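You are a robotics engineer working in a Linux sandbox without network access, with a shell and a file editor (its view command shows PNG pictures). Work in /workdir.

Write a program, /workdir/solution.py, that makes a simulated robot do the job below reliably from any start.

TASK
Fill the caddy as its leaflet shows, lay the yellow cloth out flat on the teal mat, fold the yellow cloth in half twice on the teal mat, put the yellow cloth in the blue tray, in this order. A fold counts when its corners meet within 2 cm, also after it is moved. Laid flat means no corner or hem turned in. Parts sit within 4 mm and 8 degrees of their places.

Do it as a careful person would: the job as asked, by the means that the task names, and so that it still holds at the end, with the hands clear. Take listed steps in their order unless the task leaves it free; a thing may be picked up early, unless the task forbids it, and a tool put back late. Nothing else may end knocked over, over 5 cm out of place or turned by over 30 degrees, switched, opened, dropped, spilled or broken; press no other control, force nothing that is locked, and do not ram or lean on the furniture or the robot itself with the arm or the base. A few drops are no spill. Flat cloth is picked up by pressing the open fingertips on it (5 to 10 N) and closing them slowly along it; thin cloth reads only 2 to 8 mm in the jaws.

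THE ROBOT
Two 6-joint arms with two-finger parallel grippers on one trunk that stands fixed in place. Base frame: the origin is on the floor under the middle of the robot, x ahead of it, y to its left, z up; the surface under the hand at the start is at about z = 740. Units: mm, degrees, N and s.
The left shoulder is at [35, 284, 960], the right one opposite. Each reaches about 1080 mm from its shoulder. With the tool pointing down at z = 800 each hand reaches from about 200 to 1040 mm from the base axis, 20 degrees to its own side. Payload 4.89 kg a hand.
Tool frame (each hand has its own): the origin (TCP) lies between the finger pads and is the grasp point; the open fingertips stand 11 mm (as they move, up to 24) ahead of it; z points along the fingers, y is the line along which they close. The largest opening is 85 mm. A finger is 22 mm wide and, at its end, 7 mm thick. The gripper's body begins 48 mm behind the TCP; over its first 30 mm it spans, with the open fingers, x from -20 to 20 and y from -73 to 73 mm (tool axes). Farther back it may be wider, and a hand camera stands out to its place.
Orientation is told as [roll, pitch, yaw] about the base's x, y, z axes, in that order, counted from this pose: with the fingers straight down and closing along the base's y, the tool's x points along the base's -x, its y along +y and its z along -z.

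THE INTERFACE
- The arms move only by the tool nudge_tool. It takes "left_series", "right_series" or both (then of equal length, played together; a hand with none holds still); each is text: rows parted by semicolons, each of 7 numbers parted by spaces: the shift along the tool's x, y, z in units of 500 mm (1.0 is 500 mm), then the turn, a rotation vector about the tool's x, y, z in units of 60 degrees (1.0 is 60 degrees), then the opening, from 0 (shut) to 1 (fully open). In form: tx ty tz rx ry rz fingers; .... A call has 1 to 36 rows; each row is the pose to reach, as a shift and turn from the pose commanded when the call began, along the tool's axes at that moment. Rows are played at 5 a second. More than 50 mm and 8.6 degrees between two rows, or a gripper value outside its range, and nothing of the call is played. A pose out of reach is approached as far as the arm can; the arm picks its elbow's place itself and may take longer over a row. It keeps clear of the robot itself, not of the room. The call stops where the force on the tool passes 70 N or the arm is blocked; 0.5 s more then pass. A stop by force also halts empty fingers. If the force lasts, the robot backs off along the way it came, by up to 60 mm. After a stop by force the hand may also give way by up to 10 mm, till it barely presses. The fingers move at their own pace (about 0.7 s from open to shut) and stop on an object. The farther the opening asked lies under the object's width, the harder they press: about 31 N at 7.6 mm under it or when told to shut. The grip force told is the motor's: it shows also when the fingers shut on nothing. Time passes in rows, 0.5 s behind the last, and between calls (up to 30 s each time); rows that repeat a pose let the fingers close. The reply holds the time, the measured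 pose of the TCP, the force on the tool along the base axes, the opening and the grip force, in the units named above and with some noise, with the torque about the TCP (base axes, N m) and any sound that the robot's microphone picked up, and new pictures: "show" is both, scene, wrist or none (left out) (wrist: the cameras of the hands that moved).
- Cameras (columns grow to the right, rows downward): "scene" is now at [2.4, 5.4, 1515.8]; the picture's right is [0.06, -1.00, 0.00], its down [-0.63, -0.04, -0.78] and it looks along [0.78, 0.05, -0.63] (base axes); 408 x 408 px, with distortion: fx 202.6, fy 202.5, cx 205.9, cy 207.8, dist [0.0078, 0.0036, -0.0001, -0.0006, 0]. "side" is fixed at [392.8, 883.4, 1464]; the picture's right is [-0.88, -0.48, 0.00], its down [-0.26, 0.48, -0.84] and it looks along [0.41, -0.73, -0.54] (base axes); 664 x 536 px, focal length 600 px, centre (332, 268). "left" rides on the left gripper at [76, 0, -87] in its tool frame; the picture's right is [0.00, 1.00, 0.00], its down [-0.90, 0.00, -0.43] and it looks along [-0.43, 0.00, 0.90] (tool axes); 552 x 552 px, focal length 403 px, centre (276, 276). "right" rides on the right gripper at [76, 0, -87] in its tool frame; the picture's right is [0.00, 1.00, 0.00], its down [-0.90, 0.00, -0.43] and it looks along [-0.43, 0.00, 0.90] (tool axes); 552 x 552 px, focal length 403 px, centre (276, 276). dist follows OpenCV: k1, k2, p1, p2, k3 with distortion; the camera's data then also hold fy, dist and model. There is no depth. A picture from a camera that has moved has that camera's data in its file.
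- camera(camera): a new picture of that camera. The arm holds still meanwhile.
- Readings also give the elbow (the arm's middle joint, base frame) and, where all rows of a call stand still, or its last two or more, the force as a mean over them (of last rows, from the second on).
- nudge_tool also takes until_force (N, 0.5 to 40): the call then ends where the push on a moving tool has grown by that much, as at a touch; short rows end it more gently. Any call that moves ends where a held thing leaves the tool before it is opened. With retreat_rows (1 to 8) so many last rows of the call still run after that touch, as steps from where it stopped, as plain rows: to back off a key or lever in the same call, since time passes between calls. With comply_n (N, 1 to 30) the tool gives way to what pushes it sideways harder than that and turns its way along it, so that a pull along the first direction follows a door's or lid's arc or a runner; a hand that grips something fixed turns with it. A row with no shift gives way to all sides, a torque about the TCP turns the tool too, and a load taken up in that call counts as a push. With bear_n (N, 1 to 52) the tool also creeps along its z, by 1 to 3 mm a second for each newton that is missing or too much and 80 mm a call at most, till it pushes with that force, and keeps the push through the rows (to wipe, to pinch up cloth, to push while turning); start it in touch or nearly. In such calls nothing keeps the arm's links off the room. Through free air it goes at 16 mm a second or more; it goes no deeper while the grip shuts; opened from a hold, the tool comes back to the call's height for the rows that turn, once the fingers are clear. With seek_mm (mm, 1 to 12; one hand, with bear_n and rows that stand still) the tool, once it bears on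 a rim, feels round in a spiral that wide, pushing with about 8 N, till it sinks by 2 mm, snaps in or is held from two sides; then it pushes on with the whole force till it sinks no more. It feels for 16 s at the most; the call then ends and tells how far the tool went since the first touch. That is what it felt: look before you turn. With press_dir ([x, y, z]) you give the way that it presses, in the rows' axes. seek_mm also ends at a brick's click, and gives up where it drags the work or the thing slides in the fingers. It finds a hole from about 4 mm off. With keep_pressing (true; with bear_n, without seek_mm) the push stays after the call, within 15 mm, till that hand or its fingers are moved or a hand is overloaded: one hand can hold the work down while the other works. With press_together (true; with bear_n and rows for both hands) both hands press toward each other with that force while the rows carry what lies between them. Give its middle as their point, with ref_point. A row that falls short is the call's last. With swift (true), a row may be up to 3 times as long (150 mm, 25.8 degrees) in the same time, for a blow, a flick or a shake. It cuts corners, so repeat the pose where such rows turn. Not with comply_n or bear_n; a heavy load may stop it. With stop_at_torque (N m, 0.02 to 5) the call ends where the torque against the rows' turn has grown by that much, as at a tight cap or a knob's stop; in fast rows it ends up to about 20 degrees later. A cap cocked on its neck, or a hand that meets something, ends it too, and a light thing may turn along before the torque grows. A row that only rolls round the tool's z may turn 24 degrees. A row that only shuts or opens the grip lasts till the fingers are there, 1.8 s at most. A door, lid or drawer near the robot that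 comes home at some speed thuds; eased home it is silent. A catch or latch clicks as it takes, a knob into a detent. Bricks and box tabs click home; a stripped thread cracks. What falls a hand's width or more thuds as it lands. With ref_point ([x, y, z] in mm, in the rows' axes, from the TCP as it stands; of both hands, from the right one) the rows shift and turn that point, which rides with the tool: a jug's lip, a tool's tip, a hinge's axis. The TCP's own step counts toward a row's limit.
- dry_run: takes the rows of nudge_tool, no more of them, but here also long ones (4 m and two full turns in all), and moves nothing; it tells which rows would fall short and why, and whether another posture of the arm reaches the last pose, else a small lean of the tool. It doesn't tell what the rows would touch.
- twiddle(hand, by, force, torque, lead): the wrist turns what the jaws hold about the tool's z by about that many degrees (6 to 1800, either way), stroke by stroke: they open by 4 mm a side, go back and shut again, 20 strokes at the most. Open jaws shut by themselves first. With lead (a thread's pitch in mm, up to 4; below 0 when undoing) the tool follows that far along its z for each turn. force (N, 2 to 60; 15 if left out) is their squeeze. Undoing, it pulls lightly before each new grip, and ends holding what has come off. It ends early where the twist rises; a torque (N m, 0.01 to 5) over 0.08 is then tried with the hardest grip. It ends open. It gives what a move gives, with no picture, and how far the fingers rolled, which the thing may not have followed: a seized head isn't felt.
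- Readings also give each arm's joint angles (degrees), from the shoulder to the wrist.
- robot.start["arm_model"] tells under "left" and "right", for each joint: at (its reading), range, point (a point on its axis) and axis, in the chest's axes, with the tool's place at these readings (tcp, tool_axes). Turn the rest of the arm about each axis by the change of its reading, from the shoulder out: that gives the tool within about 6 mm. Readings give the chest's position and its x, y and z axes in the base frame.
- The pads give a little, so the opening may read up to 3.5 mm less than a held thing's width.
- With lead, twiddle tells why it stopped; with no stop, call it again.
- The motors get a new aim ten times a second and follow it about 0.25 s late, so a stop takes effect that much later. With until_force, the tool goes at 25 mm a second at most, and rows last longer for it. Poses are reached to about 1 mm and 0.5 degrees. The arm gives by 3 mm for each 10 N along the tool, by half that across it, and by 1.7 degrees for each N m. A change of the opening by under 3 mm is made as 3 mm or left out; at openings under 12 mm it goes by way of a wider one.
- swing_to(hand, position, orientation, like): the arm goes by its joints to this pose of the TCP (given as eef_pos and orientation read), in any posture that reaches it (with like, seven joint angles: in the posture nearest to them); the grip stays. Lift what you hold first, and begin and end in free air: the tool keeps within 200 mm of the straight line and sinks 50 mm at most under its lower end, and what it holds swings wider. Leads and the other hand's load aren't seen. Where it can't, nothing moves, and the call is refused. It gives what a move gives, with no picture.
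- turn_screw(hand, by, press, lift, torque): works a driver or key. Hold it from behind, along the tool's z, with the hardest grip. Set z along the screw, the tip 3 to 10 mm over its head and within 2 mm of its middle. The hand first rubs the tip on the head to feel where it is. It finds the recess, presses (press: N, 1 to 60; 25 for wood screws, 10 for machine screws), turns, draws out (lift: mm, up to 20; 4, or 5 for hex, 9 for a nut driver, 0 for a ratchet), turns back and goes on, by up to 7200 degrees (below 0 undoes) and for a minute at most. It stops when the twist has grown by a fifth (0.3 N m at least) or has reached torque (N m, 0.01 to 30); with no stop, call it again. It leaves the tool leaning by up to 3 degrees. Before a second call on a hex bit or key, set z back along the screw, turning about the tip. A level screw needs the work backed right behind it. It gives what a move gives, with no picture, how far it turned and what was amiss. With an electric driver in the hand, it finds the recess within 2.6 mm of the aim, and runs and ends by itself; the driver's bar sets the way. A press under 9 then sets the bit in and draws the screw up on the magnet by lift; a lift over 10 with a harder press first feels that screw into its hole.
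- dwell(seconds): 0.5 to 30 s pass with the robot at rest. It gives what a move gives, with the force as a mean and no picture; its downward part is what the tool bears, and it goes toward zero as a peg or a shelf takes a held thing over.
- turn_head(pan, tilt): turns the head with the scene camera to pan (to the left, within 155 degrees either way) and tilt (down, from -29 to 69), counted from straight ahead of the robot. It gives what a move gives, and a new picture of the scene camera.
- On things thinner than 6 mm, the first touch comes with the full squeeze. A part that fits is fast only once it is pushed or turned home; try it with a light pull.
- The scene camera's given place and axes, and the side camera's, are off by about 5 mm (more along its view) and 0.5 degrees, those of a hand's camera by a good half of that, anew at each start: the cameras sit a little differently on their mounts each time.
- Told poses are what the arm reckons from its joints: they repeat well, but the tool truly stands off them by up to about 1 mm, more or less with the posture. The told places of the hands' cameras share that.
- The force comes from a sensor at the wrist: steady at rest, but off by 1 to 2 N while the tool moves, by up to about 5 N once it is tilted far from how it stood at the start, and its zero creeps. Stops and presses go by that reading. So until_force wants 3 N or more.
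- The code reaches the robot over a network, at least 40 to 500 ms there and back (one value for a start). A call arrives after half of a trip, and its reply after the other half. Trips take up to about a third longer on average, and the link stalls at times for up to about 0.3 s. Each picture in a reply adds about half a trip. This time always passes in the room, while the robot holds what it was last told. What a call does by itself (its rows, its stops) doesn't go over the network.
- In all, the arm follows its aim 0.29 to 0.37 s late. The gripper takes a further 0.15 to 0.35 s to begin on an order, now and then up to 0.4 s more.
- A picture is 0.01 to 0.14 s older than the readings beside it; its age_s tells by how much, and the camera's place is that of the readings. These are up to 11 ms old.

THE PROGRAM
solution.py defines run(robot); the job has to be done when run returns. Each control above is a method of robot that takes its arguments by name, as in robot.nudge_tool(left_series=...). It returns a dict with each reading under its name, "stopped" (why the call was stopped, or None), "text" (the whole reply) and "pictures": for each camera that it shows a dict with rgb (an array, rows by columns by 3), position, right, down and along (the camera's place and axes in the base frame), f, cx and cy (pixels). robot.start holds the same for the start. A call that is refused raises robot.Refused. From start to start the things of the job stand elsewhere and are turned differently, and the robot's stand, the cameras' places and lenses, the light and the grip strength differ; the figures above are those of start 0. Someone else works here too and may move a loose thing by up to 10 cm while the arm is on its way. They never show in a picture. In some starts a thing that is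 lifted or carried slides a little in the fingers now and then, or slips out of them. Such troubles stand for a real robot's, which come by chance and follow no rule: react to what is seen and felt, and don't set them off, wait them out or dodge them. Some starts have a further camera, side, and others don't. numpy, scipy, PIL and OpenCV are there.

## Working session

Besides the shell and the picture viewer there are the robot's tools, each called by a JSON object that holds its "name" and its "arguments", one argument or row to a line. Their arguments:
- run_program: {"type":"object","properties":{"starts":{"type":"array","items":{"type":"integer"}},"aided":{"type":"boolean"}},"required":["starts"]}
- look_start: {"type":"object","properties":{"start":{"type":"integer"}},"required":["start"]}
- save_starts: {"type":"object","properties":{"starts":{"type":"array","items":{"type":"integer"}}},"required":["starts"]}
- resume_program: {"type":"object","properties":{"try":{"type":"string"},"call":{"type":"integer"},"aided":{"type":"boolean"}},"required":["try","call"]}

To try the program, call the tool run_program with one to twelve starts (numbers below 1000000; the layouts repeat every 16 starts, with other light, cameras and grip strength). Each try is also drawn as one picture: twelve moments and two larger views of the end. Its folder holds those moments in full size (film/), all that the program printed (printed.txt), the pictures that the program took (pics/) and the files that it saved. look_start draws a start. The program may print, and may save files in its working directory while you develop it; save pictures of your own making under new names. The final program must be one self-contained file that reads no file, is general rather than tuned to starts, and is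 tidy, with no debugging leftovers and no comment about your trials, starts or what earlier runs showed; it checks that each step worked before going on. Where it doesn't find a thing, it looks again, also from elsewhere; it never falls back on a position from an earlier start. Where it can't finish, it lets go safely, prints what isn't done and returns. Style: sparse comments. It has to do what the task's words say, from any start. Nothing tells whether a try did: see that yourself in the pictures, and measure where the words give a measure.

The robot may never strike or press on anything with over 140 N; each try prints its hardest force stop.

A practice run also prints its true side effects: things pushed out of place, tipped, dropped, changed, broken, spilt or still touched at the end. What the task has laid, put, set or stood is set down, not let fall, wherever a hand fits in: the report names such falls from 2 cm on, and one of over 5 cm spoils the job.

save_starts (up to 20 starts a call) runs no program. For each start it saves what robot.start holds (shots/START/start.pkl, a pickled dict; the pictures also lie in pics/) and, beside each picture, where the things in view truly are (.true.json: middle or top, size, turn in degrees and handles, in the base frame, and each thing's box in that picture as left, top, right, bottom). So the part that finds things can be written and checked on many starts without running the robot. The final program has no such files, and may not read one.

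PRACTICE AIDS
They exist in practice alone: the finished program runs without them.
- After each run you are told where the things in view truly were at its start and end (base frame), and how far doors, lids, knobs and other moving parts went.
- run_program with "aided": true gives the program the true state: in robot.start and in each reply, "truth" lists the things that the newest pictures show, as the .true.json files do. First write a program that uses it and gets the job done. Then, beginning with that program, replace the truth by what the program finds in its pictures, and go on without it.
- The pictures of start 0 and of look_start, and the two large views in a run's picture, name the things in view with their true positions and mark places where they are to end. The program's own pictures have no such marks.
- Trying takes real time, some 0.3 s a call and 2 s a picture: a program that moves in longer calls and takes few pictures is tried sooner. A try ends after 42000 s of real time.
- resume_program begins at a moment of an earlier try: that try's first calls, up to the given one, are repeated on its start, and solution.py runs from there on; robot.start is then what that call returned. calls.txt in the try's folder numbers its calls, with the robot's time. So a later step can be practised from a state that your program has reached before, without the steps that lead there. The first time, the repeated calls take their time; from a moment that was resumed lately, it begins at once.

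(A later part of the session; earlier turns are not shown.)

View /workdir/out/m.png

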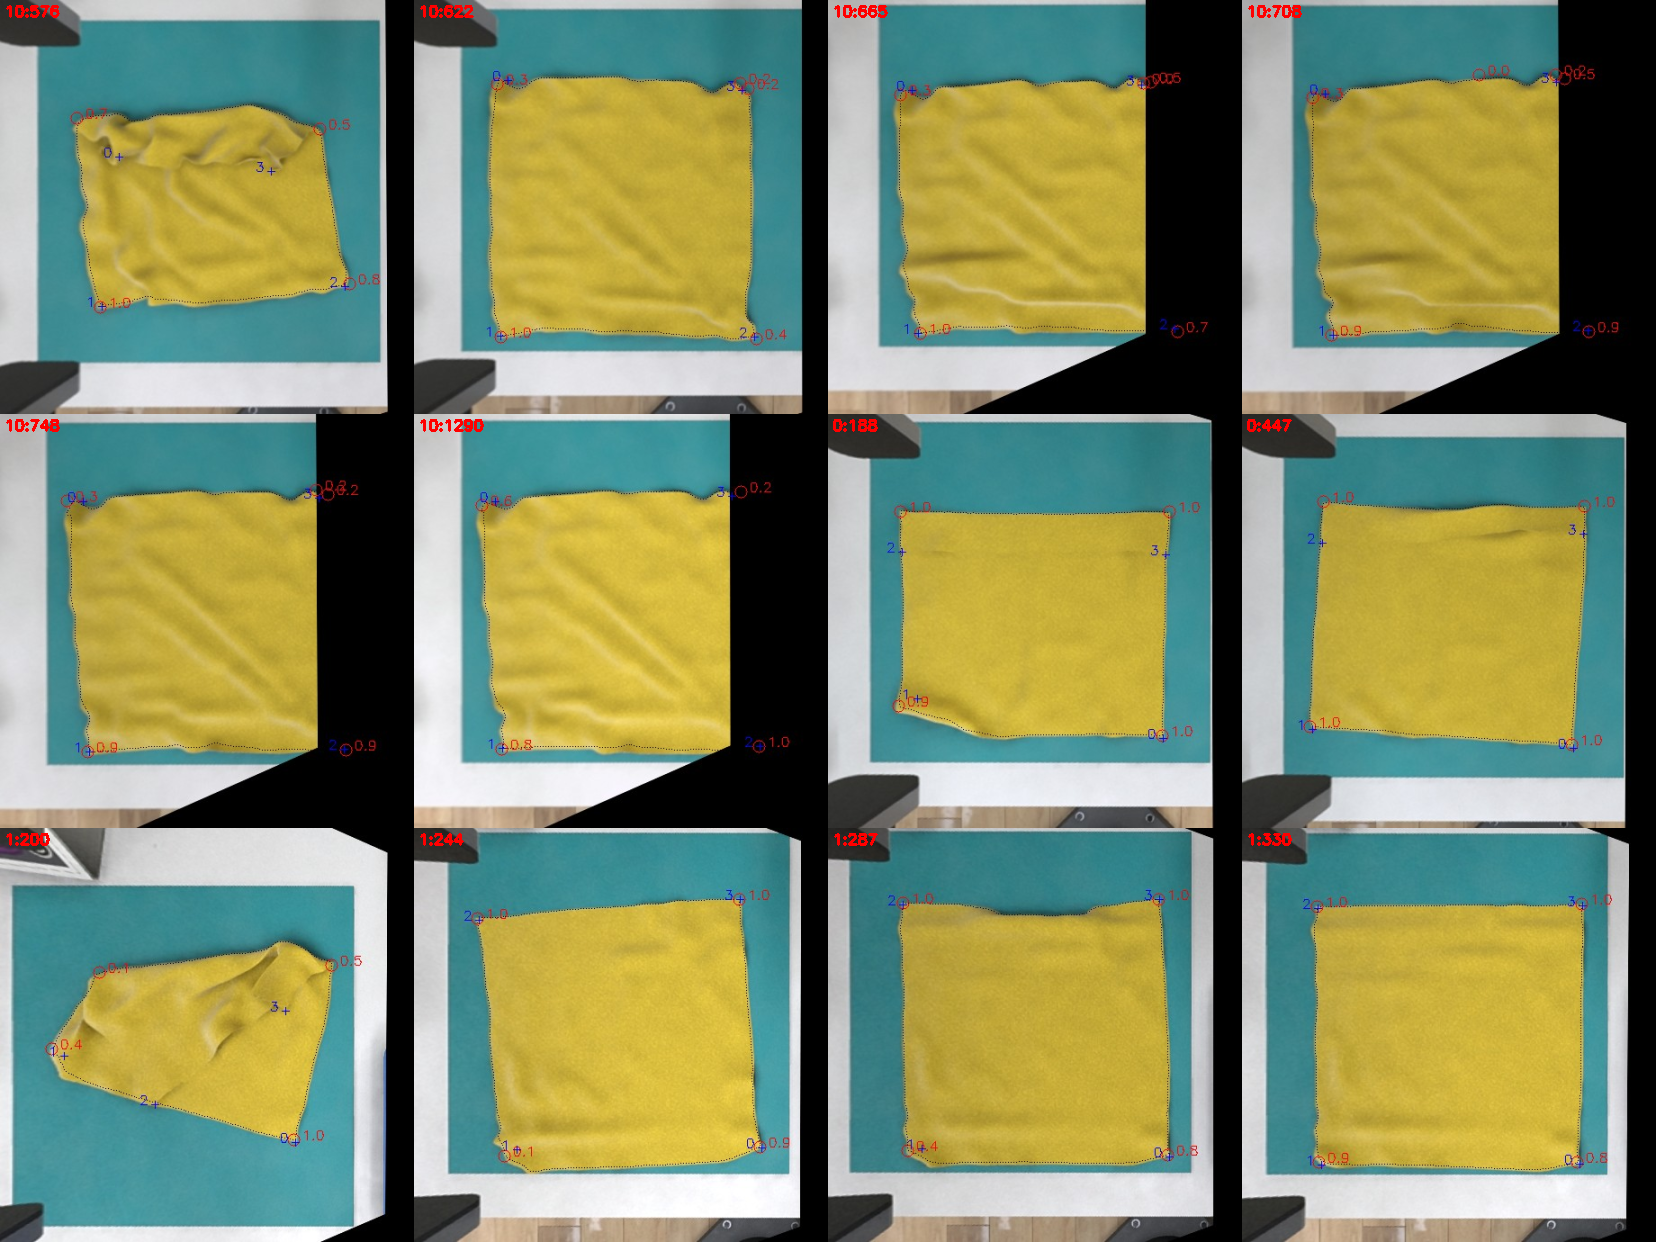

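```bash
cd /workdir; ls; ls src dev; wc -l src/*.py; cat src/a_base.py src/b_view.py src/c_rig.py
```

```text
__pycache__
dev
out
pics
runs
shots
solution.py
src
start0
dev:
build.sh
cl.py
f_all.py
f_common.py
f_data.py
f_fill.py
f_prim.py
f_x.py
f_y.py
hovers.py
lg.sh
meas.py
meas2.py
meas3.py
mock.py
odd.py
osheet.py
reach.py
sh.py
show.py
sub.py
t_det.py
t_held.py
t_held2.py
t_held3.py
t_held4.py
t_held5.py
tab.py
util.py

src:
a_base.py
b_view.py
c_rig.py
d_bench.py
e_caddy.py
f_outline.py
g_pinch.py
h_cloth.py
i_run.py
  133 src/a_base.py
  309 src/b_view.py
  115 src/c_rig.py
  214 src/d_bench.py
  370 src/e_caddy.py
   98 src/f_outline.py
  213 src/g_pinch.py
  390 src/h_cloth.py
    7 src/i_run.py
 1849 total
"""Fills the pouring caddy, then spreads the yellow cloth, folds it twice and lays it in the tray."""
import copy
import functools
import itertools

import cv2
import numpy as np
from scipy import ndimage
from scipy.optimize import least_squares
from scipy.spatial.transform import Rotation

UP = np.array([0.0, 0.0, 1.0])
TOOL_DOWN = np.diag([-1.0, 1.0, -1.0])
HANDS = ("left", "right")


class Trouble(Exception):
    """A step that cannot be finished."""


class Setback(Exception):
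    """A step on the cloth that went wrong and can be begun again."""


# ---------------------------------------------------------------- geometry

def norm(v):
    return float(np.linalg.norm(v))


def unit(v):
    return np.asarray(v, float) / max(norm(v), 1e-9)


def wrap(angle, period=360.0):
    return (angle + period / 2) % period - period / 2


def heading(v):
    return float(np.degrees(np.arctan2(v[1], v[0])))


def toward(angle):
    return np.array([np.cos(np.radians(angle)), np.sin(np.radians(angle))])


def left_of(v):
    return np.array([-v[1], v[0]])


def at(xy, z):
    return np.array([xy[0], xy[1], z], float)


def turn(axis, angle):
    return Rotation.from_rotvec(unit(axis) * np.radians(angle)).as_matrix()


def spin(angle):
    c, s = toward(angle)
    return np.array([[c, -s, 0.0], [s, c, 0.0], [0.0, 0.0, 1.0]])


def pose_of(position, yaw=0.0, lean=0.0, bank=0.0):
    """A tool pose. A positive lean points the fingers along yaw, away from the hand's camera."""
    return np.array([*position, yaw, lean, bank], float)


def axes_of(pose):
    return Rotation.from_euler("xyz", [pose[5], -pose[4], pose[3]], degrees=True).as_matrix() @ TOOL_DOWN


def pose_with(position, axes):
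    bank, pitch, yaw = Rotation.from_matrix(axes @ TOOL_DOWN).as_euler("xyz", degrees=True)
    return pose_of(position, yaw, -pitch, bank)


def shifted(pose, shift):
    return np.r_[pose[:3] + np.asarray(shift, float), pose[3:]]


def backed(pose, by):
    return shifted(pose, -by * axes_of(pose)[:, 2])


def at_height(pose, z):
    return np.r_[pose[:2], z, pose[3:]]


def stand(xy, z, yaw=0.0):
    """Where a thing is: the middle of its foot, its yaw, and its tilt about the base's x and y."""
    return np.array([xy[0], xy[1], z, yaw, 0.0, 0.0], float)


def tilt_of(where):
    return Rotation.from_rotvec([where[4], where[5], 0.0], degrees=True).as_matrix()


def placed(points, where):
    return np.asarray(points, float) @ (tilt_of(where) @ spin(where[3])).T + where[:3]


def own_axes(points, where):
    return (np.asarray(points, float)[..., :2] - where[:2]) @ spin(where[3])[:2, :2]


def circle(radius, z, n=36, centre=(0.0, 0.0)):
    a = np.arange(n) * 2 * np.pi / n
    return np.c_[centre[0] + radius * np.cos(a), centre[1] + radius * np.sin(a), np.full(n, float(z))]


def oblong(length, width, z, n=48, power=4.0, centre=(0.0, 0.0)):
    a = (np.arange(n) + 0.5) * 2 * np.pi / n
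    c, s = np.cos(a) * length ** 0.7, np.sin(a) * width ** 0.7
    k = (np.abs(2 * c / length) ** power + np.abs(2 * s / width) ** power) ** (-1 / power)
    return np.c_[centre[0] + c * k, centre[1] + s * k, np.full(n, float(z))]


def rectangle(length, width, z, n=1, margin=0.0):
    corners = np.array([[1, 1], [-1, 1], [-1, -1], [1, -1], [1, 1]]) * [length / 2, width / 2]
    shares = np.linspace(margin, 1 - margin, n, endpoint=margin > 0)[:, None]
    xy = np.vstack([a + shares * (b - a) for a, b in zip(corners, corners[1:])])
    return np.c_[xy, np.full(len(xy), float(z))]


def disc(inner, outer, z):
    return np.vstack([circle(r, z, int(2 * r) + 4) for r in np.linspace(inner, outer, int((outer - inner) / 3) + 2)])


def sheet_of(length, width, z, n=14):
    x, y = np.meshgrid(np.linspace(-0.5, 0.5, n) * length, np.linspace(-0.5, 0.5, n) * width)
    return np.c_[x.ravel(), y.ravel(), np.full(n * n, float(z))]


# ---------------------------------------------------------------- the gripper's shape

WIDE = 85.0
CAMERA = np.array([76.0, 0.0, -87.0])
CAMERA_TILT = 25.5
CAMERA_AXES = turn([0, 1, 0], -CAMERA_TILT) @ spin(90.0)


def tip_ahead(gap):
    """How far the fingertips stand ahead of the TCP."""
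    return 24.4 - 57 * (1 - np.sqrt(1 - ((gap / 2 - 5) / 58.5) ** 2))


def gripper_blocks(gap):
    """Corner points, in tool axes, of the convex pieces of the fingers and the body."""
    tip, face = tip_ahead(gap), gap / 2
    pad = [(11, face, tip), (11, face + 7, tip), (11, face, tip - 38), (11, face + 14, tip - 38)]
    link = [(14, face - 1, tip - 39), (14, face + 16, tip - 30), (19, face + 27, tip - 56),
            (19, 0.45 * face + 54, -80), (19, 5, -90)]
    body = [(20, -2, -50), (20, 30, -50), (34, -2, -84), (20, 36, -84)]
    return [np.array([(x * sx, y * sy, z) for x, y, z in piece for sx in (-1, 1)], float)
            for piece in (pad, link, body) for sy in (-1, 1)]


# ---------------------------------------------------------------- pictures

HUES = {"teal": (178, 18, 0.35), "blue": (215, 16, 0.4), "purple": (296, 22, 0.4),
        "pink": (344, 18, 0.22), "wood": (31, 13, 0.38)}


def ramp(value, low, high):
    return np.clip((value - low) / (high - low), 0.0, 1.0)


def white_gains(picture):
    """Gains that turn the table top a neutral light grey."""
    pixels = np.asarray(picture["rgb"], float).reshape(-1, 3)
    plain = pixels[(np.ptp(pixels, axis=1) < 0.2 * pixels.max(1)) & (pixels.max(1) > 125)]
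    return 200.0 / np.median(plain, 0) if len(plain) > 500 else np.ones(3)


class View:
    """A picture with its camera. mount corrects the told place: a turn in degrees, then a shift."""

    def __init__(self, picture, gains=(1, 1, 1), mount=None, gap=None):
        self.rgb = np.asarray(picture["rgb"], np.float32) * np.asarray(gains, np.float32)
        u, _, v = np.linalg.svd(np.column_stack([picture[k] for k in ("right", "down", "along")]))
        self.told_axes, self.told_place = u @ v, np.array(picture["position"], float)
        self.focal = np.array([picture["f"], picture.get("fy", picture["f"])])
        self.centre = np.array([picture["cx"], picture["cy"]]) - 0.5
        self.remount(np.zeros(6) if mount is None else mount)
        self.smooth = cv2.GaussianBlur(self.rgb, (0, 0), 0.8)
        self.clear = np.ones(self.rgb.shape[:2], np.float32)
        self.maps = {}
        if gap is not None:
            for block in gripper_blocks(gap):
                pixels = self.project((block - CAMERA) @ CAMERA_AXES @ self.told_axes.T + self.told_place)
                cv2.fillConvexPoly(self.clear, cv2.convexHull(pixels.astype(np.int32)), 0)
            self.clear = cv2.erode(self.clear, np.ones((25, 25) if mount is None else (9, 9)))

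    def remount(self, mount):
        self.place = self.told_place + self.told_axes @ mount[3:]
        self.axes = self.told_axes @ Rotation.from_rotvec(mount[:3], degrees=True).as_matrix()

    def project(self, points):
        local = (np.asarray(points, float) - self.place) @ self.axes
        return local[..., :2] / np.maximum(local[..., 2:], 1.0) * self.focal + self.centre

    def rays(self, pixels):
        flat = (np.asarray(pixels, float) - self.centre) / self.focal
        return np.concatenate([flat, np.ones_like(flat[..., :1])], -1) @ self.axes.T

    def on_plane(self, pixels, z):
        rays = self.rays(pixels)
        return self.place + rays * (z - self.place[2]) / np.minimum(rays[..., 2:], -1e-3)

    def sample(self, image, pixels):
        grid = np.clip(np.asarray(pixels, np.float32), -1e4, 1e4)
        if grid.ndim == 2:
            return self.sample(image, grid[None])[0]
        return cv2.remap(image, grid, None, cv2.INTER_LINEAR)

    def colour(self, name):
        """How much each pixel is of this colour, from 0 to 1."""
        if not self.maps:
            hue, saturation, value = cv2.split(cv2.cvtColor(self.smooth / 255, cv2.COLOR_RGB2HSV))
            for key, (middle, width, least) in HUES.items():
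                self.maps[key] = (ramp(np.abs(wrap(hue - middle)), width + 4, width - 4)
                                  * ramp(saturation, least - 0.06, least + 0.06) * ramp(value, 0.1, 0.18))
            red, green, blue = cv2.split(self.smooth)
            self.maps["yellow"] = (ramp((np.minimum(red, green) - blue) / (red + green + blue + 30), 0.07, 0.13)
                                   * ramp(green / (red + 1), 0.66, 0.72))
            plain = ramp(saturation, 0.26, 0.18)
            self.maps["white"] = plain * ramp(value, 0.52, 0.64)
            self.maps["pale"] = ramp(saturation, 0.34, 0.22) * ramp(value, 0.2, 0.3)
            self.maps["grey"] = plain * ramp(value, 0.6, 0.5)
            self.maps["shade"] = self.maps["pale"] * ramp(value, 0.72, 0.55)
            self.maps["black"] = ramp(value, 0.36, 0.27) * ramp(saturation, 0.6, 0.4)
            slope = np.hypot(*np.gradient(cv2.GaussianBlur(self.smooth[..., :2].mean(2), (0, 0), 0.8)))
            self.maps["edge"] = ramp(cv2.dilate(slope, np.ones((3, 3))), 1.5, 6.0)
        return self.maps[name]

    def shows(self, name, points):
        """The mean of a colour over those of the points that are in sight, and their share."""
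        pixels = self.project(points)
        seen = self.sample(self.clear, pixels) > 0.9
        return float(self.sample(self.colour(name), pixels)[seen].mean()) if seen.any() else 0.0, seen.mean()


# ---------------------------------------------------------------- fitting known shapes

X, Y, Z, YAW, TILT_X, TILT_Y = np.eye(6)


def outline(points, change, foot=None):
    """An edge, anticlockwise from above, with the colour change to its outer side and the foot of its wall."""
    along = np.roll(points, -1, 0) - np.roll(points, 1, 0)
    along /= np.linalg.norm(along, axis=1, keepdims=True)
    return np.hstack([points, points if foot is None else foot, along, np.tile(unit(change), (len(points), 1))])


def facing(edge, angle, within):
    """The stretch of an edge that lies toward this angle from the thing's middle."""
    return edge[np.abs(wrap(np.degrees(np.arctan2(edge[:, 1], edge[:, 0])) - angle)) <= within]


class Shape:
    """A thing's looks: patches (colour, weight, points at one height) to find it by, outlines to measure it by."""

    def __init__(self, patches, outlines, period=None, cell=2.0):
        self.patches, self.cell = patches, cell
        self.top, self.foot, self.along, self.change = np.hsplit(np.vstack(outlines), 4)
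        self.yaws = np.arange(0.0, period, 5.0) if period else [0.0]
        self.free = [X, Y, YAW] if period else [X, Y]

    def candidates(self, views, centre, span, allowed=None, count=3):
        """The places where the patches match best, each with a score of up to 1."""
        cell = self.cell
        margin = int(max(np.linalg.norm(p[:, :2], axis=1).max() for _, _, p in self.patches) / cell) + 2
        steps = np.arange(-int(span / cell) - margin, int(span / cell) + margin + 1) * cell
        ground = np.stack(np.meshgrid(centre[0] + steps, centre[1] + steps), -1)
        layers = []
        for name, weight, points in self.patches:
            places = np.dstack([ground, np.full(ground.shape[:2], centre[2] + points[0, 2])])
            pixels = [view.project(places) for view in views]
            total = sum(v.sample(v.colour(name) * v.clear, p) for v, p in zip(views, pixels))
            seen = sum(v.sample(v.clear, p) for v, p in zip(views, pixels))
            layers.append((weight * (total + 0.003) / (seen + 0.01)).astype(np.float32))
        ground = ground[margin:-margin, margin:-margin]
        best, best_yaw = np.full(ground.shape[:2], -9.0), np.zeros(ground.shape[:2])
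        for yaw in self.yaws:
            score = 0.0
            for layer, (_, _, points) in zip(layers, self.patches):
                kernel = np.zeros((2 * margin + 1,) * 2, np.float32)
                spots = np.rint((points @ spin(yaw).T)[:, :2] / cell).astype(int) + margin
                np.add.at(kernel, (spots[:, 1], spots[:, 0]), 1 / len(spots))
                score = score + cv2.matchTemplate(layer, kernel, cv2.TM_CCORR)
            best_yaw[score > best] = yaw
            best = np.maximum(best, score)
        if allowed is not None:
            best[~allowed(ground)] = -9.0
        for _ in range(count):
            k = np.unravel_index(np.argmax(best), best.shape)
            yield stand(ground[k], centre[2], best_yaw[k]), best[k] / sum(w for _, w, _ in self.patches if w > 0)
            best[np.linalg.norm(ground - ground[k], axis=2) < 6 * cell] = -9.0

    def measure(self, view, where, reach):
        """Finds each outline point's edge in the picture, at most reach pixels from where it is expected."""
        top = view.project(placed(self.top, where))
        along = view.project(placed(self.top + self.along, where)) - top
        normals = along[:, ::-1] * [-1, 1] / np.maximum(np.linalg.norm(along, axis=1, keepdims=True), 1e-6)
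        wall_seen = ((view.project(placed(self.foot, where)) - top) * normals).sum(1) > 0
        points = np.where(wall_seen[:, None], self.foot, self.top)
        pixels = view.project(placed(points, where))
        steps = np.arange(-reach - 1, reach + 1.1, 0.5)
        lines = pixels[:, None] + steps[:, None] * normals[:, None]
        colours = view.sample(view.smooth, lines)
        rise = colours[:, 2:] - colours[:, :-2]
        slope = np.where(self.change.any(1)[:, None], np.einsum("nkc,nc->nk", rise, self.change),
                         np.linalg.norm(rise, axis=2))
        peaks = (slope[:, 1:-1] >= slope[:, :-2]) & (slope[:, 1:-1] > slope[:, 2:])
        k = np.argmax(slope[:, 1:-1] * peaks * (1 - 0.5 * (steps[2:-2] / reach) ** 2), 1) + 1
        n = np.arange(len(k))
        before, peak, after = slope[n, k - 1], slope[n, k], slope[n, k + 1]
        offset = steps[k + 1] + 0.25 * np.clip((before - after) / np.minimum(before - 2 * peak + after, -1e-6), -1, 1)
        seen = view.sample(view.clear, lines).min(1) > 0.9
        weights = seen * peaks[n, k - 1] * ramp(peak, 3.0, 25.0)
        return points, pixels + offset[:, None] * normals, normals, weights, seen, offset

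    @staticmethod
    def errors(view, where, measured):
        points, spots, normals, weights = measured[:4]
        return ((view.project(placed(points, where)) - spots) * normals).sum(1) * np.sqrt(weights)

    def support(self, view, where):
        """The share of the outline in sight that lies on a clear edge, and the share that is in sight."""
        weights, seen, offset = self.measure(view, where, 3)[3:]
        return float(((np.abs(offset) < 1.5) & (weights > 0.1)).sum() / max(seen.sum(), 1)), float(seen.mean())

    def fit(self, views, where, free=None, reaches=(9, 5, 3, 2), firm=0.03):
        """Moves the shape along the free directions onto its edges; firm holds it to where it was."""
        free = np.array(self.free if free is None else free)
        step = np.zeros(len(free))
        for reach in reaches:
            measured = [self.measure(view, where + step @ free, reach) for view in views]

            def errors(x):
                e = np.concatenate([self.errors(v, where + x @ free, m) for v, m in zip(views, measured)]) * 4 / reach
                return np.r_[np.sign(e) * np.sqrt(np.log1p(e * e)) * reach / 4, firm * x]

            step = least_squares(errors, step, ftol=1e-4).x
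        return where + step @ free

    def calibrate(self, views, where, height_doubt):
        """How a hand's camera sits on its mount, from several views of this thing; also where the thing is."""
        doubt = np.array([0.4, 0.4, 0.4, 3.0, 3.0, 3.0, height_doubt])
        measured = [self.measure(v, self.fit([v], where, [X, Y, Z, YAW], (14, 9, 5, 3)), 3) for v in views]

        def errors(x):
            for view in views:
                view.remount(x[:6])
            own = [self.errors(view, stand(x[6:8], x[8], x[9]), m) for view, m in zip(views, measured)]
            return np.concatenate(own + [2.0 * np.r_[x[:6], x[8] - where[2]] / doubt])

        x = least_squares(errors, np.r_[np.zeros(6), where[:4]], loss="soft_l1", f_scale=1.5).x
        errors(x)
        return x[:6], stand(x[6:8], x[8], x[9])


# ---------------------------------------------------------------- the things of the job

DARKER, LIGHTER, ANY = (-1, -1, -1), (1, 1, 1), (0, 0, 0)
MAT_SIDE, MAT_HEIGHT, TRAY_SIDE, TRAY_FLOOR, TRAY_RIM, CADDY_FLOOR = 380.0, 2.0, 220.0, 4.0, 22.0, 12.0
SIDES = {"pink": -1, "white": 1}
RINGS = {"pot": (86.0, -47.0, 20.5, 24.9, 21.0), "cup": (78.0, 42.0, 23.3, 27.7, 24.0), "rod": (24.0, 50.0, 4.9, 9.3, 44.0)}
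MOULD_SEAT = (0.0, -47.0)


def ring_points(colour):
    return np.vstack([circle((inner + outer) / 2, 22, 30, (SIDES[colour] * x, y))
                      for x, y, inner, outer, _ in (RINGS["pot"], RINGS["cup"])])


def well(x):
    a = np.arange(30) * 2 * np.pi / 30
    return np.c_[x + 13.0 * np.cos(a) * (1 + 0.19 * np.sin(a)), 16.0 * np.sin(a) - 0.5, np.full(30, 16.0)]


def pot_shape(colour):
    return Shape([(colour, 1.0, disc(0, 13, 41)), ("black", 1.0, disc(17, 19, 41)), ("black", -1.0, disc(0, 13, 41))],
                 [outline(circle(15.1, 41, 48), DARKER)])


def cup_shape(colour):
    inside = [("pink", 2.0, disc(0, 25, 62)), ("pink", -0.5, disc(32, 35, 62))] if colour == "pink" else [
        ("pale", 1.0, disc(0, 25, 62)), ("shade", 0.5, disc(0, 22, 62)), ("black", -1.0, disc(10, 25, 62)),
        ("shade", -0.3, disc(32, 35, 62))]
    return Shape(inside + [("edge", 1.0, circle(27, 62, 60)), ("edge", -0.4, circle(20, 62, 40))],
                 [outline(circle(27.8, 62, 64), ANY, circle(22.0, 0.5, 64)),
                  outline(circle(26.2, 62, 64), LIGHTER)])


MAT = Shape([("teal", 1.0, sheet_of(360, 360, 0)), ("teal", 1.0, rectangle(366, 366, 0, 30)),
             ("teal", -1.0, rectangle(396, 396, 0, 30))],
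            [outline(rectangle(MAT_SIDE, MAT_SIDE, MAT_HEIGHT, 40, 0.02), (1, 0.3, 0.3))], period=90, cell=5.0)
TRAY = Shape([("blue", 1.0, sheet_of(200, 200, TRAY_RIM)), ("blue", 1.0, rectangle(208, 208, TRAY_RIM, 20)),
              ("blue", -1.0, rectangle(244, 244, TRAY_RIM, 20))],
             [outline(rectangle(TRAY_SIDE, TRAY_SIDE, TRAY_RIM - 1, 20, 0.1), (1, 0.3, -0.8),
                      rectangle(TRAY_SIDE - 2, TRAY_SIDE - 2, 1, 20, 0.1))], period=90, cell=4.0)
CADDY = Shape([("grey", 1.0, rectangle(218, 158, CADDY_FLOOR, 20)), ("grey", 1.0, sheet_of(200, 20, CADDY_FLOOR)),
               ("grey", -1.0, rectangle(250, 190, CADDY_FLOOR, 20)), ("pink", 1.0, ring_points("pink")),
               ("white", 0.5, ring_points("white")), ("purple", 1.0, oblong(109, 53, 14, centre=MOULD_SEAT))],
              [outline(circle(r, z, 36 if r > 10 else 16, (side * x, y)), change) for side in (-1, 1)
               for x, y, inner, outer, z in RINGS.values() for r, change in ((inner, LIGHTER), (outer, DARKER))],
              period=360, cell=2.5)
BLOCK = Shape([("wood", 1.0, sheet_of(92, 42, 35)), ("wood", -0.7, rectangle(116, 66, 35, 14))],
              [outline(rectangle(100, 50, 35, 20, 0.06), (0, 0.5, 1), rectangle(100, 50, 0, 20, 0.06))], period=180)
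MOULD = Shape([("purple", 1.0, sheet_of(90, 36, 16)), ("purple", -0.7, oblong(116, 61, 16))],
              [outline(oblong(100.5, 45.2, 16, 72), (-1, 1, -0.2), oblong(102, 47, 1, 72))], period=180)
WELLS = Shape([], [outline(well(x), (1, 0, 1)) for x in (-31, 0, 31)])



def held_shape(kind, gap):
    """A part as the hand's camera sees it from the part's -x side."""
    if kind == "mould":
        rim = outline(oblong(101.7, 45.2, 15, 240), ANY, oblong(103.4, 47, 0, 240))
        edges = [outline(well(x) - 0.5 * UP, (1, 0, 1)) for x in (-31, 0, 31)] + [facing(rim, a, 12) for a in (0, 180)]
    elif kind == "pot":
        edges = [outline(circle(15.1, 41, 40), DARKER), facing(outline(circle(21, 29.5, 60), LIGHTER), 180, 60),
                 facing(outline(circle(20, 0, 90), DARKER), 180, 50)]
    elif kind == "cup":
        squeezed = np.array([1.0, 1.0, 1.0]) + (55 - gap) * np.array([0.002, -0.012, 0.0])
        edges = [facing(outline(circle(26.3, 62, 90) * squeezed, LIGHTER), 180, 36),
                 facing(outline(circle(21.7, 0, 120) * squeezed, DARKER), 180, 44)]
    else:
        side = np.outer(np.arange(0, 30, 3), UP)
        edges = [facing(outline(circle(4.3, 0, 48), DARKER), 180, 50),
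                 outline(side[::-1] + (0, 4.5, 0), DARKER)[1:-1], outline(side - (0, 4.5, 0), DARKER)[1:-1]]
    return Shape([], edges)


def ring_shape(kind):
    """The side of a ring that a part above it leaves in sight."""
    _, _, inner, outer, top = RINGS[kind]
    within, top = (180 if kind == "rod" else 70), top - CADDY_FLOOR
    return Shape([], [facing(outline(circle(inner, top, 72), LIGHTER), 180, within),
                      facing(outline(circle(outer, top, 72), DARKER), 180, within)])

# ---------------------------------------------------------------- arms

class Arm:
    """Closed-form reach of one arm, from the model that the robot gives."""

    def __init__(self, start, hand):
        model = start["arm_model"][hand]
        p = np.array(model["point"], float)
        across = np.array(model["axis"][1], float)
        self.base = p[0] + start["chest position"]
        self.length = sum(norm(v - across * (v @ across)) for v in (p[3] - p[1], p[4] - p[3]))
        self.offset = float((p[5] - p[0]) @ across)
        self.wrist = abs(float((p[6] - p[5]) @ model["axis"][5]))
        self.tool = abs(float((model["tcp"] - p[5]) @ model["axis"][6]))

    def bearing(self, position):
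        w = np.asarray(position[:2]) - self.base[:2]
        return heading(w) - np.degrees(np.arcsin(np.clip(self.offset / max(norm(w), 1.0), -1, 1)))

    def solve(self, pose):
        """The arm's spare length, and the wrist's roll, at this pose."""
        axes = axes_of(pose)
        centre = pose[:3] - self.tool * axes[:, 2]
        out = at(toward(self.bearing(centre)), 0.0)
        across = np.cross(UP, out)
        link = unit(np.cross(axes[:, 2], across))
        joint = centre - self.base - self.wrist * link
        roll = np.degrees(np.arctan2(np.cross(link, axes[:, 0]) @ axes[:, 2], -link @ axes[:, 0]))
        return self.length - np.hypot(joint @ out, joint[2]), roll

    def reaches(self, *poses, spare=6.0):
        return all(left >= spare and abs(roll) <= 166 for left, roll in map(self.solve, poses))

    def unwound(self, pose):
        """The same pose, its yaw counted so that going straight to it stays in the wrist's range."""
        bearing = self.bearing(pose[:3] - self.tool * axes_of(pose)[:, 2])
        roll = self.solve(pose)[1]
        return np.r_[pose[:3], bearing + roll + wrap(pose[3] - bearing - roll), pose[4:]]


class Rig:
    """Moves the hands through poses given in the base frame."""

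    def __init__(self, robot):
        self.robot = robot
        self.reply = robot.start
        self.arms = {hand: Arm(robot.start, hand) for hand in HANDS}
        self.gaps = {hand: min(WIDE, self.gap(hand)) for hand in HANDS}
        self.mounts = {}
        self.gains = {name: white_gains(picture) for name, picture in robot.start["pictures"].items()}

    def pose(self, hand):
        roll, pitch, yaw = self.reply[hand + "_orientation"]
        return self.arms[hand].unwound(pose_of(self.reply[hand + "_eef_pos"], yaw, -pitch, roll))

    def gap(self, hand):
        return float(self.reply[hand + "_finger_gap"])

    def force(self, hand):
        return np.array(self.reply[hand + "_wrist_force"], float)

    def play(self, rows, **options):
        """Plays rows of (pose, gap) for one hand or both; returns why the robot stopped, if it did."""
        total, done = len(next(iter(rows.values()))), 0
        while done < total:
            origin = {hand: self.pose(hand) for hand in rows}
            count = min(36, total - done)
            while count > 1 and any(norm(r[done + count - 1][0][3:] - origin[h][3:]) > 165 for h, r in rows.items()):
                count -= 1
            series = {}
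            for hand, own in rows.items():
                axes = axes_of(origin[hand])
                lines = []
                for pose, gap in own[done:done + count]:
                    shift = axes.T @ (pose[:3] - origin[hand][:3]) / 500
                    rotation = Rotation.from_matrix(axes.T @ axes_of(pose)).as_rotvec(degrees=True) / 60
                    lines.append(" ".join(f"{v:.5f}" for v in (*shift, *rotation, np.clip(gap / WIDE, 0, 1))))
                    self.gaps[hand] = gap
                series[hand + "_series"] = ";".join(lines)
            self.reply = self.robot.nudge_tool(**series, **options)
            done += count
            if self.reply["stopped"]:
                return self.reply["stopped"]
            if done < total and any(norm(self.pose(h)[:3] - r[done - 1][0][:3]) > 8 for h, r in rows.items()):
                return "fell short"
        return None

    def move(self, paths, step=36.0, gaps=None, settle=1, **options):
        """Moves through the poses of each hand's path, leg by leg, the hands keeping time."""
        here = {hand: self.pose(hand) for hand in paths}
        rows = {hand: [] for hand in paths}
        gaps = {**self.gaps, **(gaps or {})}
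        for leg in zip(*paths.values()):
            goal = {hand: self.arms[hand].unwound(pose) for hand, pose in zip(paths, leg)}
            n = int(max(max(norm(goal[h][:3] - here[h][:3]) / step,
                            np.abs(goal[h][3:] - here[h][3:]).sum() / 7.5) for h in paths)) + 1
            for hand in paths:
                rows[hand] += [(p, gaps[hand]) for p in np.linspace(here[hand], goal[hand], n + 1)[1:]]
            here = goal
        return self.play({hand: r + r[-1:] * settle for hand, r in rows.items()}, **options)

    def go(self, hand, *poses, gap=None, **options):
        return self.move({hand: poses}, gaps=None if gap is None else {hand: gap}, **options)

    def grip(self, gaps, rows=3, **options):
        """Takes the fingers evenly to these openings while the hands stand still."""
        return self.play({hand: [(self.pose(hand), g) for g in np.r_[np.linspace(self.gaps[hand], gap, rows + 1)[1:], gap]]
                          for hand, gap in gaps.items()}, **options)

    def view(self, camera, picture=None):
        picture = picture or self.robot.camera(camera=camera)["pictures"][camera]
        gains = self.gains[camera] if camera in self.gains else white_gains(picture)
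        return View(picture, gains, self.mounts.get(camera), self.gap(camera) if camera in HANDS else None)
```

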